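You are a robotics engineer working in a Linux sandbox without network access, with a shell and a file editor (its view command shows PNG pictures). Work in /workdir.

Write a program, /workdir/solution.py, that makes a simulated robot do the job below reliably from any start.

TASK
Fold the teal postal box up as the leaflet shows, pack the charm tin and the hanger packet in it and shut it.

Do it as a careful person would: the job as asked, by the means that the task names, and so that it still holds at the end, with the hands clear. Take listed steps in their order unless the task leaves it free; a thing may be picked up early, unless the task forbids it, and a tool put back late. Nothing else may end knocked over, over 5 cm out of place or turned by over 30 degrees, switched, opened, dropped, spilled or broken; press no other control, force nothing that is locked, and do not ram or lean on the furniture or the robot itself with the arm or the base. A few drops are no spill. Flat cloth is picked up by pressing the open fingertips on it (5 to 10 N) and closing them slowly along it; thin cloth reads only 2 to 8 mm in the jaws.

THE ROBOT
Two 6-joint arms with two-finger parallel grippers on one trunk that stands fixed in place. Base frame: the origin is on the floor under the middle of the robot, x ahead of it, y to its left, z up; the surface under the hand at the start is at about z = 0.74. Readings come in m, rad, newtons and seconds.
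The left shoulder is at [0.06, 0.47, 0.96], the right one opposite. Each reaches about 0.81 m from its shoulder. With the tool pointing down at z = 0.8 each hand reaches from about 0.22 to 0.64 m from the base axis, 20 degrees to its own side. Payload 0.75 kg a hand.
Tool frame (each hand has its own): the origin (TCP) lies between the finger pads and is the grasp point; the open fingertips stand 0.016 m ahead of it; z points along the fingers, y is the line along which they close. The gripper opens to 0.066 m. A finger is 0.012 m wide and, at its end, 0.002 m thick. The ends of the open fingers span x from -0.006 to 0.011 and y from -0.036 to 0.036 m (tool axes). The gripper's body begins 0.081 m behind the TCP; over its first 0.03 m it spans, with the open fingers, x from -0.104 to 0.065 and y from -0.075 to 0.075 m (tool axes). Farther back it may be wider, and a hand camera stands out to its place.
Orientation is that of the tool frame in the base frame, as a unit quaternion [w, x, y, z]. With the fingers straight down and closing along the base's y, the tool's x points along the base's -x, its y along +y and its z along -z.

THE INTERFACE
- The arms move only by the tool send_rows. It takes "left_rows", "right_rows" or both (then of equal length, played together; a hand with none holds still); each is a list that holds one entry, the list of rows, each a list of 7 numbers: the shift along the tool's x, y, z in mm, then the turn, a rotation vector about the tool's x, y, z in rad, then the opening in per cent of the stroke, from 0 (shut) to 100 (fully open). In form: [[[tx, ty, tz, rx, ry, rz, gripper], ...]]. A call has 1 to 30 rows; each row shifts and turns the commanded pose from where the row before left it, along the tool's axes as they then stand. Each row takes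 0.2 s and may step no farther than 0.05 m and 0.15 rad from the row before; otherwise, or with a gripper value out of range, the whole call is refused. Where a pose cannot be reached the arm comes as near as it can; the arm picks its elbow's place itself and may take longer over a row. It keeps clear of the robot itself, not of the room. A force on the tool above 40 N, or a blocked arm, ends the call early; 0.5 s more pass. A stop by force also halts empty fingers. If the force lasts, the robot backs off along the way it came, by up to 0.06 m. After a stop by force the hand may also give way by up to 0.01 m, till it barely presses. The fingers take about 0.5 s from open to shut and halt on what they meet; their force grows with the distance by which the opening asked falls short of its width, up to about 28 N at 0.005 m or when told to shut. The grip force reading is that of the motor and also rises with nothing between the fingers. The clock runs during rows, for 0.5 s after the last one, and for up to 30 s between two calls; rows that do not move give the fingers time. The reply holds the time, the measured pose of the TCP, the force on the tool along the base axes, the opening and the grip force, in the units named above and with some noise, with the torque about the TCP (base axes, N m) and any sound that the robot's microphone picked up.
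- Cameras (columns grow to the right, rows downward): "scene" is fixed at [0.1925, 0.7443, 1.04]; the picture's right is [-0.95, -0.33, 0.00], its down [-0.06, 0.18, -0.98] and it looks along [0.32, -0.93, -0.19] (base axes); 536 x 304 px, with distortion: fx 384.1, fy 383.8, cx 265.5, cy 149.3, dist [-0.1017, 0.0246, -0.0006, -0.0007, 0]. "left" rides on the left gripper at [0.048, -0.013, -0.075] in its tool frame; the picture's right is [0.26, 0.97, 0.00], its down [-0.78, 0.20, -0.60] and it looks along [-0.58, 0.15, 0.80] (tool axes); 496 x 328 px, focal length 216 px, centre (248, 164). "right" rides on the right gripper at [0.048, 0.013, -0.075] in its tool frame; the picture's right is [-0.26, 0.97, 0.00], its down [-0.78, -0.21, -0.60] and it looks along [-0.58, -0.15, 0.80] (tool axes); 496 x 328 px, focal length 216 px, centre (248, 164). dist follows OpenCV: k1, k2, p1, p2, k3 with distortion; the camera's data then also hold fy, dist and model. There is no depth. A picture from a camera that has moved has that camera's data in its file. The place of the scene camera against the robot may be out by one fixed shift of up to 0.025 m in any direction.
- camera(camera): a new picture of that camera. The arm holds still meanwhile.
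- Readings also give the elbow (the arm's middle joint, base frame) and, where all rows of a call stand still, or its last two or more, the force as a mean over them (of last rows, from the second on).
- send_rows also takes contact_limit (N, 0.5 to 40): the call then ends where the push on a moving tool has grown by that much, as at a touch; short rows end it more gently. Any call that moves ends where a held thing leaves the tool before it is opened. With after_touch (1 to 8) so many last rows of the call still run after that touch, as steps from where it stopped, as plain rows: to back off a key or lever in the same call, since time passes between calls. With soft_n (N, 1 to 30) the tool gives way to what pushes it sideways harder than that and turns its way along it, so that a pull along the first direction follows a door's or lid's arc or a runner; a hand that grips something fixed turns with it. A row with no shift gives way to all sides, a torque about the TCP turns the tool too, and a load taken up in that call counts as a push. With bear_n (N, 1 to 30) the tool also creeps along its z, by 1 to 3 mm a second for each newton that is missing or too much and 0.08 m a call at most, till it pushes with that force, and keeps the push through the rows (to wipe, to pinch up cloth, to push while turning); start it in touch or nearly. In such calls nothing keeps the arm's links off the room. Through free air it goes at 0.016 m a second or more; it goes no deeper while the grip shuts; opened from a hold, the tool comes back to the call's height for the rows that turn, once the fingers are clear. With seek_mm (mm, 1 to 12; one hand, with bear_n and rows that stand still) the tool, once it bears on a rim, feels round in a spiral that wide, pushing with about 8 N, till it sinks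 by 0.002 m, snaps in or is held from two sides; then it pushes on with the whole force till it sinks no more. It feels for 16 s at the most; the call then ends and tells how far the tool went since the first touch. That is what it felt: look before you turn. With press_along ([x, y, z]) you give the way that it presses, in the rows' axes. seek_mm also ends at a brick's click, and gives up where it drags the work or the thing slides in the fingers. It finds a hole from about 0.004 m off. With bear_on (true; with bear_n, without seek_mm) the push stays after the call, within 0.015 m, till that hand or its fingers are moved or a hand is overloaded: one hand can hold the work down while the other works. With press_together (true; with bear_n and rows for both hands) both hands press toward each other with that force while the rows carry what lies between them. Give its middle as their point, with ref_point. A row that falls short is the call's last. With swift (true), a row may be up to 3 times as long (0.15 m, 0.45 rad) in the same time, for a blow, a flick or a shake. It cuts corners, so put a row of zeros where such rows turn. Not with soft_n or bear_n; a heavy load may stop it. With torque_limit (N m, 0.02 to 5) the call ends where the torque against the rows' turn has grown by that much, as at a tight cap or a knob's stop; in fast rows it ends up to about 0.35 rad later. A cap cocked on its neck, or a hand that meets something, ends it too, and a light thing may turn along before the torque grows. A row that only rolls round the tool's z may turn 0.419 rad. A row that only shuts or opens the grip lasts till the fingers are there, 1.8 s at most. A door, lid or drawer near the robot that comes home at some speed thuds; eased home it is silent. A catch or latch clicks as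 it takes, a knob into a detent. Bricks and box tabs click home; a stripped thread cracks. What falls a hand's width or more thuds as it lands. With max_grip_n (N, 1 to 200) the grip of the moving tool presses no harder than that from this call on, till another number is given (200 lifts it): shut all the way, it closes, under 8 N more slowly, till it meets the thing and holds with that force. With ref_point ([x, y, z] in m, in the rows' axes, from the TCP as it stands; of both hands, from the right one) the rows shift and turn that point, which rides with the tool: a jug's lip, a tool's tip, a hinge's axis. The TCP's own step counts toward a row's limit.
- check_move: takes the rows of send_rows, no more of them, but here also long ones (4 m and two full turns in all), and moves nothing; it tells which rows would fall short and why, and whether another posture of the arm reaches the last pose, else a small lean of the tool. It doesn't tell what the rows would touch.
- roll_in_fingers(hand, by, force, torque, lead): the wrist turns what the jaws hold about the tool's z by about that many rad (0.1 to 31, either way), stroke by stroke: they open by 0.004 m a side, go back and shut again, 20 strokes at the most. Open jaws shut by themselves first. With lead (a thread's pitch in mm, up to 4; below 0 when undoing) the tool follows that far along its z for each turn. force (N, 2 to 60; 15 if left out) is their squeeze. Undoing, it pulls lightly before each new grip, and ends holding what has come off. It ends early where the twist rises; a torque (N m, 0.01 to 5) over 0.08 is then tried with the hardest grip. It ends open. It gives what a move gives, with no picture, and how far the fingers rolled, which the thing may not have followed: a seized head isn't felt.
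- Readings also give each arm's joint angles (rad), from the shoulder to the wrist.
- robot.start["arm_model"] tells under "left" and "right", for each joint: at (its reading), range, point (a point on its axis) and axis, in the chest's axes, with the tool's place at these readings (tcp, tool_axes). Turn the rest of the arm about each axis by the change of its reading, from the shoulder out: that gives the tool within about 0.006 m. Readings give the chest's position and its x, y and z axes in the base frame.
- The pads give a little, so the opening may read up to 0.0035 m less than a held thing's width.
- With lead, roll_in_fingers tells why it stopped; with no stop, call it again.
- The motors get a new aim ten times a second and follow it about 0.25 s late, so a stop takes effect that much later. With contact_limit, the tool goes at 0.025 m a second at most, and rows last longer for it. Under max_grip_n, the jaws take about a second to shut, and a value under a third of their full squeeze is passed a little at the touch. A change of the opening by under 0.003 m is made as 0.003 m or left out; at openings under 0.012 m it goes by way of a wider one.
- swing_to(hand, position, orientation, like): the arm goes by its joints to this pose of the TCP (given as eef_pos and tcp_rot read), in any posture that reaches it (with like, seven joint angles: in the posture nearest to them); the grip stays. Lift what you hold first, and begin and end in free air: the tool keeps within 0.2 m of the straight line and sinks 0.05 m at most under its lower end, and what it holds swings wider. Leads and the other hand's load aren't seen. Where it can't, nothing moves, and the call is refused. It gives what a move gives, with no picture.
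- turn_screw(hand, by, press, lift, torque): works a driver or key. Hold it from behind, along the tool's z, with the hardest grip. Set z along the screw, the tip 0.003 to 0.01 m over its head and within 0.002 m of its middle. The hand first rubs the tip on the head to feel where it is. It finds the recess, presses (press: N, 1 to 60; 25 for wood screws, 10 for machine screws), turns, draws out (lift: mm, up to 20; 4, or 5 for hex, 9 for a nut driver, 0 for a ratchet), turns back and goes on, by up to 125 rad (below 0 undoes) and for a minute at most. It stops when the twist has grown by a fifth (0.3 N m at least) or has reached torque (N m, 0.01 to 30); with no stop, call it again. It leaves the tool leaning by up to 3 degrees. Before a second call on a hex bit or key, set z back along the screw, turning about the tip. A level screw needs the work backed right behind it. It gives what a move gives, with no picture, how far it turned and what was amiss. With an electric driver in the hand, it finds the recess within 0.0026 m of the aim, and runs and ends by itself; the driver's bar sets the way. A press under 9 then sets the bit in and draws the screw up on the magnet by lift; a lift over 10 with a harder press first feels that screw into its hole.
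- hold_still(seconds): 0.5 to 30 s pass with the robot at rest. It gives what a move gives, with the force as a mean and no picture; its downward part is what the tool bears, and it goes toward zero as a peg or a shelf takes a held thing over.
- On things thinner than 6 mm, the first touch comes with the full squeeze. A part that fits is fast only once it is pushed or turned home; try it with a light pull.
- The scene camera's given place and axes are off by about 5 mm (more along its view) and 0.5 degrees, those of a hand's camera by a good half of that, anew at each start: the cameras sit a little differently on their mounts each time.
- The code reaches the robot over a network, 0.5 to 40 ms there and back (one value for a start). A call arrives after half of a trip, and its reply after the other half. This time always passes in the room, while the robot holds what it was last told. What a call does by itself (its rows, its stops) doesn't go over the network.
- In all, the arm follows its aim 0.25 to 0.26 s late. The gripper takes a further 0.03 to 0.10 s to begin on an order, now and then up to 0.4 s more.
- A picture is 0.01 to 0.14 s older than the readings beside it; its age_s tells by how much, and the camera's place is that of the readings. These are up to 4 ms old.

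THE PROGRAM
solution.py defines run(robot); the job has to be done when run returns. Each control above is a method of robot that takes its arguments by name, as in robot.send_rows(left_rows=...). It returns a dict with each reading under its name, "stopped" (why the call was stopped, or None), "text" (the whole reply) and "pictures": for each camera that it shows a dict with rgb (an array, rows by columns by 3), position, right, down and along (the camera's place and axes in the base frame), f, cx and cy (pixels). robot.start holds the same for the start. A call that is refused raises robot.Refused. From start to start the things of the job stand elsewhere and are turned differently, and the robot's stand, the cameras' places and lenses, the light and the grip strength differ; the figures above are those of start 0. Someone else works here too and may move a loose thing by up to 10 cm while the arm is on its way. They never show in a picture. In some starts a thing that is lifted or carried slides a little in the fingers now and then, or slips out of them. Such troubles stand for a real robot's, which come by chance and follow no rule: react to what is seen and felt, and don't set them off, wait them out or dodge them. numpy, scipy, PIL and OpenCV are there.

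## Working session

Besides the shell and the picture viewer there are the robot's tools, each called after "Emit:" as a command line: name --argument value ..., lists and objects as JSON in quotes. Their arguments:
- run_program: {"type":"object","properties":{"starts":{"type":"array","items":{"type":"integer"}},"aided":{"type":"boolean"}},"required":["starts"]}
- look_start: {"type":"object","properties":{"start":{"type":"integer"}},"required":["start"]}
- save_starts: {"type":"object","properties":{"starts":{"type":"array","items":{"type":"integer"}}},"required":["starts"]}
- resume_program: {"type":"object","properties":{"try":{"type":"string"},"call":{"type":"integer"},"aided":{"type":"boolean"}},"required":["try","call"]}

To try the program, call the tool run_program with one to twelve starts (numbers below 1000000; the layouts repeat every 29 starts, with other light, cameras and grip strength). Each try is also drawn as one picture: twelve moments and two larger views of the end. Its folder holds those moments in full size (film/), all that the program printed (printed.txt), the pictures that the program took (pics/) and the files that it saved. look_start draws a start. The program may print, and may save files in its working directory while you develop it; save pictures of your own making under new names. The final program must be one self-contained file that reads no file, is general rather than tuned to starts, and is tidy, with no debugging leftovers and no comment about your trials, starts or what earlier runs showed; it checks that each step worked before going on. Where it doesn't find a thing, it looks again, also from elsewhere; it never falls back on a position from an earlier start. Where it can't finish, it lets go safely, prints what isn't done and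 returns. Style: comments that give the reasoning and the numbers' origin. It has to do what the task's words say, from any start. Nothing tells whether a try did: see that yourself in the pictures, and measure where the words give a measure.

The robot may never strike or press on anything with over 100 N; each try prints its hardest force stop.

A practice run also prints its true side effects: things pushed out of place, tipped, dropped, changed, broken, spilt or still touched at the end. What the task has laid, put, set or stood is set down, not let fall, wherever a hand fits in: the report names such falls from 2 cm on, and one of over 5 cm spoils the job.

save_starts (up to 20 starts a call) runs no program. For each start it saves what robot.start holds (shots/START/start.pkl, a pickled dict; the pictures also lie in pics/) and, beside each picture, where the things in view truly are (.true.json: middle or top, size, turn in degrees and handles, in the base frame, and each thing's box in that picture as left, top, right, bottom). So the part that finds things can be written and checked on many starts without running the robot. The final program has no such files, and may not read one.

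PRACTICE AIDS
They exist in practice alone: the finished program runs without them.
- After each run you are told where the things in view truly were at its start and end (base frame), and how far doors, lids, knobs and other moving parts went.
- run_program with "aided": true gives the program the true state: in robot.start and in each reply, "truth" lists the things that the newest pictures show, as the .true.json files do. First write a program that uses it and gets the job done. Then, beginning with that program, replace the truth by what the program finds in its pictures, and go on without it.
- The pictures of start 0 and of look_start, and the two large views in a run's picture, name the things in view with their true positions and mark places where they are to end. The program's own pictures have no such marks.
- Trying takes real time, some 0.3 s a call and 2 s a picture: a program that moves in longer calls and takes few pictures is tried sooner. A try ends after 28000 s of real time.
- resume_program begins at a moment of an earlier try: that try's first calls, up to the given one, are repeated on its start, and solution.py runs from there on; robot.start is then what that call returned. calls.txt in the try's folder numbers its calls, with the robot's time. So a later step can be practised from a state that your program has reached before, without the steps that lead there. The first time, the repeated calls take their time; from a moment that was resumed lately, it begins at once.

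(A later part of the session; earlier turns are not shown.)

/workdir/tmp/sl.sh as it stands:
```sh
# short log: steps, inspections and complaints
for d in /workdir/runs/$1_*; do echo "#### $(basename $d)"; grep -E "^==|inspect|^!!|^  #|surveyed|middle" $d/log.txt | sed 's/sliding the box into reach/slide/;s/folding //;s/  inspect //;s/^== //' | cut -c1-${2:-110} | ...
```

Emit:
run_program --starts '[0,16,21,7]' --aided true

```text
start 0: the program ran to its end; ended at 914 s after 632 calls; force stops 0; side effects: none; picture: runs/074_start0/film.png
truly, at the start (base frame, m): teal postal box middle [0.457, -0.03, 0.741], turned 107.0 degrees; charm tin middle [0.567, 0.22, 0.748], turned -77.0 degrees; teal postal box inside top [0.455, -0.03, 0.743], turned 107.0 degrees; hanger packet middle [0.418, -0.231, 0.748], turned -94.0 degrees; teal postal box right back ear middle [0.359, 0.041, 0.741], turned to 0.0 degrees (shut 90.0, open 0.0); teal postal box right lid wing middle [0.294, 0.011, 0.741], turned to 0.0 degrees (shut 90.0, open 0.0); teal postal box right side middle [0.429, 0.062, 0.741], turned to 0.0 degrees (shut 90.0, open 0.0); teal postal box left lid wing middle [0.343, -0.154, 0.741], turned to 0.0 degrees (shut 90.0, open 0.0); teal postal box lid middle [0.321, -0.071, 0.741], turned to -0.0 degrees (shut 90.0, open 0.0); teal postal box lid flap middle [0.259, -0.089, 0.741], turned to 0.0 degrees (shut 90.0, open 0.0); teal postal box left back ear middle [0.415, -0.143, 0.741], turned to 0.0 degrees (shut 90.0, open 0.0); teal postal box right front ear middle [0.501, 0.084, 0.741], turned to -0.0 degrees (shut 90.0, open 0.0); teal postal box back wall middle [0.386, -0.051, 0.741], turned to -0.0 degrees (shut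 90.0, open 0.0); teal postal box left side middle [0.485, -0.122, 0.741], turned to 0.0 degrees (shut 90.0, open 0.0); teal postal box front wall middle [0.528, -0.009, 0.741], turned to -0.0 degrees (shut 90.0, open 0.0); teal postal box wall top middle [0.55, -0.002, 0.741], turned to -0.0 degrees (shut 90.0, open 0.0)
truly, at the end (base frame, m): teal postal box middle [0.353, 0.093, 0.742], turned 179.0 degrees; charm tin middle [0.567, 0.22, 0.748], turned -77.0 degrees; teal postal box inside top [0.353, 0.091, 0.743], turned 179.0 degrees; hanger packet middle [0.53, -0.253, 0.748], turned -90.0 degrees; teal postal box wall top middle [0.353, 0.144, 0.781], turned to 80.1 degrees (shut 90.0, open 0.0); teal postal box lid flap middle [0.349, -0.111, 0.765], turned to 0.9 degrees (shut 90.0, open 0.0); teal postal box lid middle [0.35, -0.049, 0.751], turned to 12.4 degrees (shut 90.0, open 0.0); teal postal box inner wall middle [0.353, 0.14, 0.762], turned to 98.7 degrees (shut 90.0, open 0.0); teal postal box front wall middle [0.353, 0.147, 0.761], turned to 89.3 degrees (shut 90.0, open 0.0); teal postal box left lid wing middle [0.436, -0.052, 0.752], turned to 0.1 degrees (shut 90.0, open 0.0); teal postal box left back ear middle [0.406, 0.041, 0.761], turned to 89.1 degrees (shut 90.0, open 0.0); teal postal box left side middle [0.429, 0.092, 0.761], turned to 90.3 degrees (shut 90.0, open 0.0); teal postal box back wall middle [0.351, 0.019, 0.742], turned to -0.9 degrees (shut 90.0, open 0.0); teal postal box right back ear middle [0.298, 0.043, 0.761], turned to 89.3 degrees (shut 90.0, open 0.0); teal postal box right side middle [0.276, 0.094, 0.761], turned to 90.3 degrees (shut 90.0, open 0.0); teal postal box right lid wing middle [0.264,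 -0.05, 0.752], turned to 0.1 degrees (shut 90.0, open 0.0)
truly, parts that move: teal postal box right back ear turns from 90 (shut) to 0 (open) degrees: 0 at the start, -76.2 to 152.9 on the way, 89.3 at the end; teal postal box right lid wing turns from 90 (shut) to 0 (open) degrees: 0 at the start, 0 to 0.1 on the way, 0.1 at the end; teal postal box right side turns from 90 (shut) to 0 (open) degrees: 0 at the start, 0 to 159.7 on the way, 90.3 at the end; teal postal box left lid wing turns from 90 (shut) to 0 (open) degrees: 0 at the start, -0.1 to 0.3 on the way, 0.1 at the end; teal postal box lid turns from 90 (shut) to 0 (open) degrees: -0 at the start, -0 to 37.8 on the way, 12.4 at the end; teal postal box lid flap turns from 90 (shut) to 0 (open) degrees: 0 at the start, 0 to 4.2 on the way, 0.9 at the end; teal postal box left back ear turns from 90 (shut) to 0 (open) degrees: 0 at the start, -73.9 to 152.3 on the way, 89.1 at the end; teal postal box right front ear turns from 90 (shut) to 0 (open) degrees: -0 at the start, -76.2 to 153.1 on the way, 89.5 at the end
folding the inner wall: the inner wall doesn't come up to the front wall
folding a wing: a panel doesn't give way
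folding a wing: a panel doesn't give way
folding a wing: a panel doesn't give way
folding a wing: a panel doesn't give way
UNFINISHED folding a wing

start 16: the program crashed; ended at 1085 s after 721 calls; force stops 1, the hardest at 40 N; side effects: none; picture: runs/074_start16/film.png
truly, at the start (base frame, m): teal postal box middle [0.429, -0.033, 0.741], turned -19.0 degrees; charm tin middle [0.423, 0.239, 0.748], turned 85.0 degrees; teal postal box inside top [0.429, -0.032, 0.743], turned -19.0 degrees; hanger packet middle [0.356, -0.368, 0.748], turned 169.0 degrees; teal postal box left back ear middle [0.362, 0.067, 0.741], turned to 0.0 degrees (shut 90.0, open 0.0); teal postal box left lid wing middle [0.395, 0.131, 0.741], turned to 0.0 degrees (shut 90.0, open 0.0); teal postal box left side middle [0.338, -0.002, 0.741], turned to 0.0 degrees (shut 90.0, open 0.0); teal postal box back wall middle [0.453, 0.037, 0.741], turned to -0.0 degrees (shut 90.0, open 0.0); teal postal box lid middle [0.475, 0.101, 0.741], turned to -0.0 degrees (shut 90.0, open 0.0); teal postal box lid flap middle [0.496, 0.162, 0.741], turned to 0.0 degrees (shut 90.0, open 0.0); teal postal box left front ear middle [0.314, -0.073, 0.741], turned to -0.0 degrees (shut 90.0, open 0.0); teal postal box inner wall middle [0.39, -0.146, 0.741], turned to 0.0 degrees (shut 90.0, open 0.0); teal postal box wall top middle [0.397, -0.125, 0.741], turned to -0.0 degrees (shut 90.0, open 0.0); teal postal box front wall middle [0.405, -0.103, 0.741], turned to -0.0 degrees (shut 90.0, open 0.0); teal postal box right lid wing middle [0.557, 0.076, 0.741], turned to 0.0 degrees (shut 90.0, open 0.0); teal postal box right back ear middle [0.543, 0.005, 0.741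], turned to 0.0 degrees (shut 90.0, open 0.0)
truly, at the end (base frame, m): teal postal box middle [0.385, -0.074, 0.741], turned -3.0 degrees; charm tin middle [0.356, -0.068, 0.751], turned 85.0 degrees; teal postal box inside top [0.385, -0.073, 0.743], turned -3.0 degrees; hanger packet middle [0.356, -0.368, 0.748], turned 169.0 degrees; teal postal box left back ear middle [0.334, -0.02, 0.761], turned to 88.1 degrees (shut 90.0, open 0.0); teal postal box left side middle [0.309, -0.07, 0.761], turned to 90.7 degrees (shut 90.0, open 0.0); teal postal box wall top middle [0.382, -0.125, 0.781], turned to 79.3 degrees (shut 90.0, open 0.0); teal postal box left front ear middle [0.33, -0.122, 0.761], turned to 89.5 degrees (shut 90.0, open 0.0); teal postal box inner wall middle [0.382, -0.122, 0.763], turned to 99.5 degrees (shut 90.0, open 0.0); teal postal box back wall middle [0.389, -0.002, 0.747], turned to 16.7 degrees (shut 90.0, open 0.0); teal postal box front wall middle [0.382, -0.129, 0.761], turned to 89.3 degrees (shut 90.0, open 0.0); teal postal box left lid wing middle [0.323, 0.049, 0.798], turned to 102.8 degrees (shut 90.0, open 0.0); teal postal box right back ear middle [0.442, -0.026, 0.761], turned to 88.3 degrees (shut 90.0, open 0.0); teal postal box lid middle [0.392, 0.052, 0.787], turned to 27.2 degrees (shut 90.0, open 0.0); teal postal box right side middle [0.461, -0.079, 0.761], turned to 90.6 degrees (shut 90.0, open 0.0); teal postal box lid flap middle [0.394, 0.084, 0.835], turned to 60.1 degrees (shut 90.0, open 0.0)
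truly, parts that move: teal postal box left back ear turns from 90 (shut) to 0 (open) degrees: 0 at the start, -74.1 to 152.6 on the way, 88.1 at the end; teal postal box left lid wing turns from 90 (shut) to 0 (open) degrees: 0 at the start, 0 to 172 on the way, 102.8 at the end; teal postal box left side turns from 90 (shut) to 0 (open) degrees: 0 at the start, 0 to 159 on the way, 90.7 at the end; teal postal box back wall turns from 90 (shut) to 0 (open) degrees: -0 at the start, -2.4 to 37.1 on the way, 16.7 at the end; teal postal box lid turns from 90 (shut) to 0 (open) degrees: -0 at the start, -0 to 52.8 on the way, 27.2 at the end; teal postal box lid flap turns from 90 (shut) to 0 (open) degrees: 0 at the start, 0 to 104.1 on the way, 60.1 at the end; teal postal box left front ear turns from 90 (shut) to 0 (open) degrees: -0 at the start, -74.2 to 153.1 on the way, 89.5 at the end; teal postal box inner wall turns from 90 (shut) to 0 (open) degrees: 0 at the start, 0 to 109.5 on the way, 99.5 at the end
folding the inner wall: the inner wall doesn't come up to the front wall
Traceback (most recent call last):
  File "solution.py", line 2167, in run
    LOUD[0]=1;STEPS[0]=60;whole(robot)
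                          ~~~~~^^^^^^^
  File "solution.py", line 2151, in whole
    j.work(); print('DONE')
    ~~~~~~^^
  File "solution.py", line 2023, in work
    self.achieve("packing the " + thing.name, lambda: self.packed(thing), lambda: self.pack(self.find(thing)), 8)
    ~~~~~~~~~~~~^^^^^^^^^^^^^^^^^^^^^^^^^^^^^^^^^^^^^^^^^^^^^^^^^^^^^^^^^^^^^^^^^^^^^^^^^^^^^^^^^^^^^^^^^^^^^^^^^
  File "solution.py", line 2141, in achieve
    Job.achieve(self, what, done, loud, *a, **k)
    ~~~~~~~~~~~^^^^^^^^^^^^^^^^^^^^^^^^^^^^^^^^^
  File "solution.py", line 1960, in achieve
    self.inspect()
    ~~~~~~~~~~~~^^
  File "solution.py", line 2131, in inspect
    vs = self.look_round(); self.box = self.box.copy(); self.box.x[5:] = self.rig.tb.x[5:]; self.box.x[:2] = self.rig.tb.x[:2]
  File "solution.py", line 2123, in look_round
    vs = Job.look_round(self)
  File "solution.py", line 1799, in look_round
    self.rig.travel(poses, dict.fromkeys(HANDS, STROKE))
    ~~~~~~~~~~~~~~~^^^^^^^^^^^^^^^^^^^^^^^^^^^^^^^^^^^^^
  File "solution.py", line 887, in travel
    self.move({h: r + r[-1:] * (count - len(r)) for h, r in routes.items()}, 0.035, 0.12, widths, **options)
    ~~~~~~~~~^^^^^^^^^^^^^^^^^^^^^^^^^^^^^^^^^^^^^^^^^^^^^^^^^^^^^^^^^^^^^^^^^^^^^^^^^^^^^^^^^^^^^^^^^^^^^^^
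  File "solution.py", line 873, in move
    self.play(paths, widths, **options)
    ~~~~~~~~~^^^^^^^^^^^^^^^^^^^^^^^^^^
  File "solution.py", line 849, in play
    raise Stopped(why or "a pose was out of reach")
<run_path>.Stopped: stopped in row 3 (left hand): the force on the tool passed its limit at 40 N (the readings are from after the stop) (hand on the other arm); the commanded pose is now the measured one

start 21: the program ran to its end; ended at 1578 s after 1133 calls; force stops 0; side effects: none; picture: runs/074_start21/film.png
truly, at the start (base frame, m): teal postal box middle [0.377, 0.138, 0.741], turned -59.0 degrees; charm tin middle [0.294, 0.396, 0.748], turned -177.0 degrees; teal postal box inside top [0.379, 0.139, 0.743], turned -59.0 degrees; hanger packet middle [0.394, -0.08, 0.748], turned 69.0 degrees; teal postal box right front ear middle [0.362, 0.018, 0.741], turned to -0.0 degrees (shut 90.0, open 0.0); teal postal box inner wall middle [0.275, 0.077, 0.741], turned to 0.0 degrees (shut 90.0, open 0.0); teal postal box wall top middle [0.294, 0.089, 0.741], turned to -0.0 degrees (shut 90.0, open 0.0); teal postal box left lid wing middle [0.457, 0.286, 0.741], turned to 0.0 degrees (shut 90.0, open 0.0); teal postal box front wall middle [0.314, 0.101, 0.741], turned to -0.0 degrees (shut 90.0, open 0.0); teal postal box left back ear middle [0.391, 0.258, 0.741], turned to 0.0 degrees (shut 90.0, open 0.0); teal postal box right side middle [0.427, 0.056, 0.741], turned to 0.0 degrees (shut 90.0, open 0.0); teal postal box left side middle [0.328, 0.221, 0.741], turned to 0.0 degrees (shut 90.0, open 0.0); teal postal box left front ear middle [0.264, 0.182, 0.741], turned to -0.0 degrees (shut 90.0, open 0.0); teal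 postal box lid middle [0.499, 0.212, 0.741], turned to -0.0 degrees (shut 90.0, open 0.0); teal postal box lid flap middle [0.554, 0.244, 0.741], turned to 0.0 degrees (shut 90.0, open 0.0); teal postal box back wall middle [0.441, 0.176, 0.741], turned to -0.0 degrees (shut 90.0, open 0.0)
truly, at the end (base frame, m): teal postal box inside top [0.372, -0.071, 0.743], turned -1.0 degrees; teal postal box wall top middle [0.371, -0.124, 0.781], turned to 85.1 degrees (shut 90.0, open 0.0); teal postal box lid middle [0.372, -0.066, 0.777], turned to 96.4 degrees (shut 90.0, open 0.0); teal postal box inner wall middle [0.371, -0.12, 0.762], turned to 93.8 degrees (shut 90.0, open 0.0); teal postal box front wall middle [0.371, -0.127, 0.761], turned to 89.2 degrees (shut 90.0, open 0.0); teal postal box lid flap middle [0.371, -0.115, 0.759], turned to 82.9 degrees (shut 90.0, open 0.0); teal postal box right side middle [0.448, -0.074, 0.761], turned to 90.9 degrees (shut 90.0, open 0.0); teal postal box back wall middle [0.373, -0.018, 0.761], turned to 87.1 degrees (shut 90.0, open 0.0); teal postal box left side middle [0.296, -0.071, 0.761], turned to 91.5 degrees (shut 90.0, open 0.0); box leaflet middle [0.727, 0.146, 0.873], turned -84.0 degrees; glass cabochon middle [0.4, -0.45, 0.758], turned -90.0 degrees; inked core middle [0.48, -0.45, 0.76], turned -90.0 degrees; sample charm middle [0.554, -0.45, 0.754], turned -90.0 degrees; left layer board middle [0.475, -0.485, 0.749], turned -90.0 degrees
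truly, parts that move: teal postal box right front ear turns from 90 (shut) to 0 (open) degrees: -0 at the start, -70.2 to 151.5 on the way, 89.5 at the end; teal postal box inner wall turns from 90 (shut) to 0 (open) degrees: 0 at the start, 0 to 108.6 on the way, 93.8 at the end; teal postal box wall top turns from 90 (shut) to 0 (open) degrees: -0 at the start, -0.1 to 98.9 on the way, 85.1 at the end; teal postal box left lid wing turns from 90 (shut) to 0 (open) degrees: 0 at the start, 0 to 172 on the way, 102.1 at the end; teal postal box front wall turns from 90 (shut) to 0 (open) degrees: -0 at the start, -0 to 91.4 on the way, 89.2 at the end; teal postal box left back ear turns from 90 (shut) to 0 (open) degrees: 0 at the start, -77 to 154.4 on the way, 89.4 at the end; teal postal box right side turns from 90 (shut) to 0 (open) degrees: 0 at the start, 0 to 158.7 on the way, 90.9 at the end; teal postal box left side turns from 90 (shut) to 0 (open) degrees: 0 at the start, 0 to 159.8 on the way, 91.5 at the end
folding a side: the finger has slipped off the card's edge
folding the inner wall: the inner wall doesn't come up to the front wall
folding the inner wall: the inner wall doesn't roll over
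folding the inner wall: the inner wall doesn't roll over
DONE

start 7: the program crashed; ended at 1123 s after 752 calls; force stops 1, the hardest at 40 N; side effects: none; picture: runs/074_start7/film.png
truly, at the start (base frame, m): teal postal box middle [0.367, -0.003, 0.741], turned -138.0 degrees; charm tin middle [0.548, 0.265, 0.748], turned 93.0 degrees; teal postal box inside top [0.368, -0.004, 0.743], turned -138.0 degrees; hanger packet middle [0.375, -0.245, 0.748], turned 167.0 degrees; teal postal box right lid wing middle [0.4, -0.168, 0.741], turned to 0.0 degrees (shut 90.0, open 0.0); teal postal box lid flap middle [0.505, -0.156, 0.741], turned to 0.0 degrees (shut 90.0, open 0.0); teal postal box right back ear middle [0.345, -0.121, 0.741], turned to 0.0 degrees (shut 90.0, open 0.0); teal postal box lid middle [0.462, -0.108, 0.741], turned to -0.0 degrees (shut 90.0, open 0.0); teal postal box back wall middle [0.416, -0.058, 0.741], turned to -0.0 degrees (shut 90.0, open 0.0); teal postal box right side middle [0.296, -0.067, 0.741], turned to 0.0 degrees (shut 90.0, open 0.0); teal postal box left lid wing middle [0.528, -0.052, 0.741], turned to 0.0 degrees (shut 90.0, open 0.0); teal postal box left back ear middle [0.487, 0.007, 0.741], turned to 0.0 degrees (shut 90.0, open 0.0); teal postal box right front ear middle [0.246, -0.012, 0.741], turned to -0.0 degrees (shut 90.0, open 0.0); box leaflet middle [0.732, -0.099, 0.873], turned -85.0 degrees; teal postal box left side middle [0.438, 0.062, 0.741], turned to 0.0 degrees (shut 90.0, open 0.0); glass cabochon middle [0.4, -0.5, 0.758], turned -90.0 degrees
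truly, at the end (base frame, m): teal postal box middle [0.392, 0.079, 0.741], turned -179.0 degrees; charm tin middle [0.36, 0.078, 0.751], turned 93.0 degrees; teal postal box inside top [0.392, 0.077, 0.743], turned -179.0 degrees; hanger packet middle [0.422, 0.079, 0.751], turned -150.0 degrees; teal postal box wall top middle [0.392, 0.13, 0.781], turned to 79.9 degrees (shut 90.0, open 0.0); teal postal box inner wall middle [0.392, 0.126, 0.762], turned to 98.9 degrees (shut 90.0, open 0.0); teal postal box right side middle [0.316, 0.078, 0.761], turned to 90.7 degrees (shut 90.0, open 0.0); teal postal box right back ear middle [0.339, 0.027, 0.761], turned to 89.2 degrees (shut 90.0, open 0.0); teal postal box front wall middle [0.392, 0.133, 0.761], turned to 89.3 degrees (shut 90.0, open 0.0); teal postal box right lid wing middle [0.324, -0.041, 0.8], turned to 99.1 degrees (shut 90.0, open 0.0); teal postal box left back ear middle [0.447, 0.028, 0.761], turned to 88.9 degrees (shut 90.0, open 0.0); teal postal box back wall middle [0.393, 0.006, 0.748], turned to 19.8 degrees (shut 90.0, open 0.0); teal postal box left side middle [0.469, 0.08, 0.761], turned to 90.7 degrees (shut 90.0, open 0.0); teal postal box lid middle [0.394, -0.048, 0.789], turned to 23.7 degrees (shut 90.0, open 0.0); teal postal box lid flap middle [0.395, -0.08, 0.837], turned to 60.1 degrees (shut 90.0, open 0.0); box leaflet middle [0.732, -0.099, 0.873], turned -85.0 degrees
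truly, parts that move: teal postal box right lid wing turns from 90 (shut) to 0 (open) degrees: 0 at the start, 0 to 166.3 on the way, 99.1 at the end; teal postal box lid flap turns from 90 (shut) to 0 (open) degrees: 0 at the start, 0 to 103.7 on the way, 60.1 at the end; teal postal box right back ear turns from 90 (shut) to 0 (open) degrees: 0 at the start, -74.3 to 152.5 on the way, 89.2 at the end; teal postal box lid turns from 90 (shut) to 0 (open) degrees: -0 at the start, -0 to 46.5 on the way, 23.7 at the end; teal postal box back wall turns from 90 (shut) to 0 (open) degrees: -0 at the start, -2.5 to 42.7 on the way, 19.8 at the end; teal postal box right side turns from 90 (shut) to 0 (open) degrees: 0 at the start, 0 to 159.1 on the way, 90.7 at the end; teal postal box left lid wing turns from 90 (shut) to 0 (open) degrees: 0 at the start, 0 to 172 on the way, 102.7 at the end; teal postal box left back ear turns from 90 (shut) to 0 (open) degrees: 0 at the start, -72.7 to 151.9 on the way, 88.9 at the end
folding the inner wall: the inner wall doesn't come up to the front wall
Traceback (most recent call last):
  File "solution.py", line 2167, in run
    LOUD[0]=1;STEPS[0]=60;whole(robot)
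                          ~~~~~^^^^^^^
  File "solution.py", line 2151, in whole
    j.work(); print('DONE')
    ~~~~~~^^
  File "solution.py", line 2023, in work
    self.achieve("packing the " + thing.name, lambda: self.packed(thing), lambda: self.pack(self.find(thing)), 8)
    ~~~~~~~~~~~~^^^^^^^^^^^^^^^^^^^^^^^^^^^^^^^^^^^^^^^^^^^^^^^^^^^^^^^^^^^^^^^^^^^^^^^^^^^^^^^^^^^^^^^^^^^^^^^^^
  File "solution.py", line 2141, in achieve
    Job.achieve(self, what, done, loud, *a, **k)
    ~~~~~~~~~~~^^^^^^^^^^^^^^^^^^^^^^^^^^^^^^^^^
  File "solution.py", line 1960, in achieve
    self.inspect()
    ~~~~~~~~~~~~^^
  File "solution.py", line 2131, in inspect
    vs = self.look_round(); self.box = self.box.copy(); self.box.x[5:] = self.rig.tb.x[5:]; self.box.x[:2] = self.rig.tb.x[:2]
  File "solution.py", line 2123, in look_round
    vs = Job.look_round(self)
  File "solution.py", line 1799, in look_round
    self.rig.travel(poses, dict.fromkeys(HANDS, STROKE))
    ~~~~~~~~~~~~~~~^^^^^^^^^^^^^^^^^^^^^^^^^^^^^^^^^^^^^
  File "solution.py", line 887, in travel
    self.move({h: r + r[-1:] * (count - len(r)) for h, r in routes.items()}, 0.035, 0.12, widths, **options)
    ~~~~~~~~~^^^^^^^^^^^^^^^^^^^^^^^^^^^^^^^^^^^^^^^^^^^^^^^^^^^^^^^^^^^^^^^^^^^^^^^^^^^^^^^^^^^^^^^^^^^^^^^
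  File "solution.py", line 873, in move
    self.play(paths, widths, **options)
    ~~~~~~~~~^^^^^^^^^^^^^^^^^^^^^^^^^^
  File "solution.py", line 849, in play
    raise Stopped(why or "a pose was out of reach")
<run_path>.Stopped: stopped in row 12 (right hand): the force on the tool passed its limit at 40 N (the readings are from after the stop) (hand on the other arm); the commanded pose is now the measured one
```

```bash
cd /workdir; sh tmp/sl.sh 074
```

```text
#### 074_start0

surveyed (0.4599 -0.0335 106.4)  0.92 | true (0.4570 -0.0300 107.0)  [9, 8, 9, 9, 9, 9, 9, 9, 9, 9, 9, 8, 7, 9
middle 0.0 flip -1
the lid #49
slide #49
moving the hanger packet aside #49 -> #74 (0.457 -0.030 107)  -> #106 (0.367 0.016 165) 
slide #106 -> #132 (0.350 0.005 179)  -> #158 (0.347 0.011 178) lid=14 
a side #158 -> #194 (0.344 0.007 179) lid=13 sideR=1 bearR=1 sideL=95 fearL=-40 bearL=-42 
a side #194
slide #194 -> #210 (0.415 0.005 -180)  -> #245 (0.420 0.003 180) sideR=95 fearR=-43 bearR=-43 
an ear #245
slide #245
moving the hanger packet aside #245 -> #269  -> #286 (0.382 0.005 -179)  -> #313 (0.381 0.001 -180) sideL=90 fearL=90 
an ear #313 -> #341 (0.378 -0.006 -180) sideR=90 fearR=90 
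an ear #341 -> #367 (0.375 0.000 -179) bearL=90 
an ear #367 -> #395 (0.369 0.005 -179) bearR=90 
the front wall #395 -> #425 (0.364 -0.006 -178) front=51 top=1 inner=1 
the inner wall #425
  #443 ['stopped in row 3 (left hand): the held thing left the tool; the commanded pose is now the measured on
!! the inner wall: the inner wall doesn't come up to the front wall -> #463 (0.360 -0.011 -178) front=53 top=57 inner=37 
the inner wall #463
  #484 ['stopped in row 3 (left hand): the held thing left the tool; the commanded pose is now the measured on
  #489 ['heard: click, click'] -> #501 (0.369 -0.012 -178) front=89 top=79 inner=99 lid=15 
a wing #501
slide #501 -> #518 (0.359 0.061 -180) 
!! a wing: a panel doesn't give way -> #544 (0.352 0.074 -180) lid=12 
a wing #544
!! a wing: a panel doesn't give way -> #569 (0.346 0.085 -180) 
a wing #569
slide #569 -> #584 (0.363 0.063 -180) 
!! a wing: a panel doesn't give way -> #608 (0.357 0.080 180) 
a wing #608
!! a wing: a panel doesn't give way -> #632 (0.353 0.093 179) 
!! UNFINISHED a wing
#### 074_start16

surveyed (0.4372 -0.0352 340.9)  0.95 | true (0.4290 -0.0330 -19.0)  [9, 9, 9, 9, 9, 9, 9, 9, 9, 9, 9, 9, 9, 8
middle 0.0 flip 1
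the lid #49
slide #49
moving the charm tin aside #49 -> #72 (0.429 -0.033 -19)  -> #101 (0.336 0.006 -2)  -> #128 (0.333 -0.001 -3) lid=14 
a side #128 -> #164 (0.331 0.002 -2) sideR=95 fearR=-38 bearR=-41 bearL=1 
a side #164
slide #164 -> #182 (0.411 0.000 0)  -> #215 (0.416 0.001 0) sideL=95 fearL=-42 bearL=-42 
an ear #215
slide #215 -> #232 (0.375 0.002 0)  -> #260 (0.372 0.006 0) sideR=89 fearR=89 
an ear #260 -> #286 (0.367 0.013 0) sideL=89 fearL=90 
an ear #286 -> #314 (0.364 0.007 0) bearR=89 
an ear #314
slide #314 -> #330 (0.375 0.001 0)  -> #357 (0.370 -0.003 0) sideL=88 bearL=88 
the front wall #357 -> #387 (0.367 0.005 -1) front=51 top=1 inner=1 
the inner wall #387
!! the inner wall: the inner wall doesn't come up to the front wall -> #424 (0.365 0.014 -2) front=53 top=57 inner=39 sideR=91 sideL=91 
the inner wall #424
  #444 ['stopped in row 3 (right hand): the held thing left the tool; the commanded pose is now the measured o
  #459 ['heard: click, click'] -> #472 (0.373 0.017 -2) front=89 top=79 inner=99 
a wing #472
slide #472 -> #491 (0.359 -0.059 0)  -> #543 (0.355 -0.064 -1) wingR=103 
a wing #543
slide #543 -> #561 (0.393 -0.059 0)  -> #612 (0.395 -0.065 1) wingL=103 
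the flap #612 -> #664 (0.388 -0.069 -3) lid=12 flap=60 
the back wall #664 -> #699 (0.385 -0.074 -3) back=17 lid=27 
packing the charm tin #699
  #721 ['stopped in row 3 (left hand): the force on the tool passed its limit at 40 N (the readings are from a
#### 074_start21

surveyed (0.3852 0.1382 300.3)  0.94 | true (0.3770 0.1380 -59.0)  [9, 7, 9, 9, 9, 9, 9, 9, 9, 8, 9, 9, 9, 8, 
middle 0.0 flip 1
the lid #49
slide #49
moving the hanger packet aside #49 -> #74 (0.377 0.138 -59)  -> #106 (0.336 0.020 -8) 
slide #106 -> #132 (0.343 0.004 -1)  -> #159 (0.340 -0.002 -2) lid=15 
a side #159 -> #195 (0.335 0.002 -2) lid=14 sideR=94 fearR=-39 bearR=-40 sideL=1 bearL=1 
a side #195
slide #195 -> #212 (0.413 -0.003 0) 
!! a side: the finger has slipped off the card's edge -> #241 (0.413 0.009 1) sideL=0 
a side #241 -> #276 (0.416 0.012 2) sideL=95 fearL=-44 bearL=-44 
an ear #276
slide #276 -> #294 (0.378 -0.001 0) sideR=92  -> #322 (0.376 0.004 1) sideR=89 fearR=89 
an ear #322 -> #350 (0.371 0.008 0) sideL=92 fearL=90 
an ear #350 -> #378 (0.368 0.003 0) bearR=88 
an ear #378 -> #405 (0.362 -0.004 -1) sideL=87 bearL=86 
the front wall #405 -> #435 (0.356 0.006 -1) front=51 top=1 inner=1 
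the inner wall #435
!! the inner wall: the inner wall doesn't come up to the front wall -> #472 (0.354 0.012 -1) front=53 top=57 inner=38 sideR=91 sideL=91 
the inner wall #472
!! the inner wall: the inner wall doesn't roll over -> #500 (0.358 -0.131 1) front=88 inner=41 lid=17 
the inner wall #500
slide #500
moving the hanger packet aside #500 -> #526 (0.360 -0.116 2) front=46  -> #544 (0.373 0.000 1) front=44 
!! the inner wall: the inner wall doesn't roll over -> #572 (0.383 -0.144 2) front=88 lid=16 flap=1 
the inner wall #572
slide #572
moving the hanger packet aside #572 -> #597 front=52  -> #616 (0.371 -0.001 1) front=48 
  #633 ['stopped in row 3 (right hand): the held thing left the tool; the commanded pose is now the measured o
  #635 ['stopped in row 2 (right hand): the held thing left the tool; the commanded pose is now the measured o
  #651 ['heard: click, click'] -> #664 (0.377 -0.002 1) front=89 top=79 inner=100 
a wing #664
slide #664 -> #682 (0.358 -0.060 0)  -> #729 (0.355 -0.062 -1) lid=14 wingR=103 
a wing #729
slide #729 -> #747 (0.394 -0.059 1)  -> #807 (0.402 -0.062 4) wingL=103 
the flap #807
slide #807 -> #825 (0.382 -0.060 0)  -> #896 (0.373 -0.068 -4) lid=16 flap=32 
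the flap #896
slide #896 -> #913 (0.381 -0.058 0)  -> #983 (0.377 -0.060 -1) lid=14 flap=58 
the back wall #983 -> #1020 (0.373 -0.067 -1) back=16 lid=29 
packing the charm tin #1020 -> #1047 
packing the hanger packet #1047 -> #1073 
the lid shut #1073 -> #1133 (0.372 -0.073 -1) top=85 inner=94 back=87 lid=96 flap=83 bearR=89 bearL=89 
!! DONE
#### 074_start7

surveyed (0.3720 -0.0008 222.6)  0.95 | true (0.3670 -0.0030 -138.0)  [9, 9, 9, 9, 9, 10, 10, 10, 9, 8, 10, 9,
middle 0.0 flip -1
the lid #49
slide #49
moving the hanger packet aside #49 -> #72 (0.367 -0.003 -138)  -> #102 (0.341 -0.008 -177)  -> #128 (0.338 -0.001 -177) lid=14 
a side #128 -> #164 (0.335 -0.004 -177) lid=13 sideR=1 bearR=1 sideL=94 fearL=-39 bearL=-41 
a side #164
slide #164 -> #181 (0.411 -0.004 -180)  -> #215 (0.415 -0.003 -180) sideR=95 fearR=-42 bearR=-42 
an ear #215
slide #215 -> #232 (0.380 -0.002 180)  -> #260 (0.377 -0.009 180) sideL=89 fearL=89 
an ear #260 -> #287 (0.373 -0.014 -180) sideR=90 fearR=90 
an ear #287 -> #315 (0.371 -0.009 -179) bearL=89 
an ear #315 -> #342 (0.367 -0.005 -179) bearR=90 
the front wall #342 -> #371 (0.362 -0.013 -178) front=51 top=5 inner=1 
the inner wall #371
!! the inner wall: the inner wall doesn't come up to the front wall -> #408 (0.363 -0.025 -178) front=53 top=57 inner=37 lid=14 sideL=91 
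the inner wall #408
  #433 ['heard: click, click'] -> #443 (0.373 -0.027 -178) front=89 top=79 inner=100 
a wing #443
slide #443 -> #460 (0.360 0.058 180)  -> #505 (0.352 0.064 -176) lid=13 wingR=2 wingL=103 
a wing #505
slide #505 -> #521 (0.392 0.056 180)  -> #567 (0.402 0.061 176) wingR=99 
the flap #567 -> #614 (0.399 0.068 178) flap=16 
the flap #614 -> #670 (0.395 0.074 -180) flap=60 
the back wall #670 -> #704 (0.393 0.078 -179) back=20 lid=24 
packing the charm tin #704 -> #730 
packing the hanger packet #730
  #752 ['stopped in row 12 (right hand): the force on the tool passed its limit at 40 N (the readings are from
```

```bash
cd /workdir; ls; wc -l src/*.py
```

```text
mk.sh
pics
runs
shots
show.py
solution.py
src
start0
tmp
   111 src/a_base.py
   184 src/b_model.py
   269 src/c_see.py
   159 src/c_table.py
   244 src/d_rig.py
    43 src/e_room.py
   176 src/f_work.py
   418 src/g_fold.py
   100 src/h_shift.py
   103 src/i_look.py
   134 src/i_pack.py
    83 src/j_job.py
   141 src/z_dev.py
  2165 total
```

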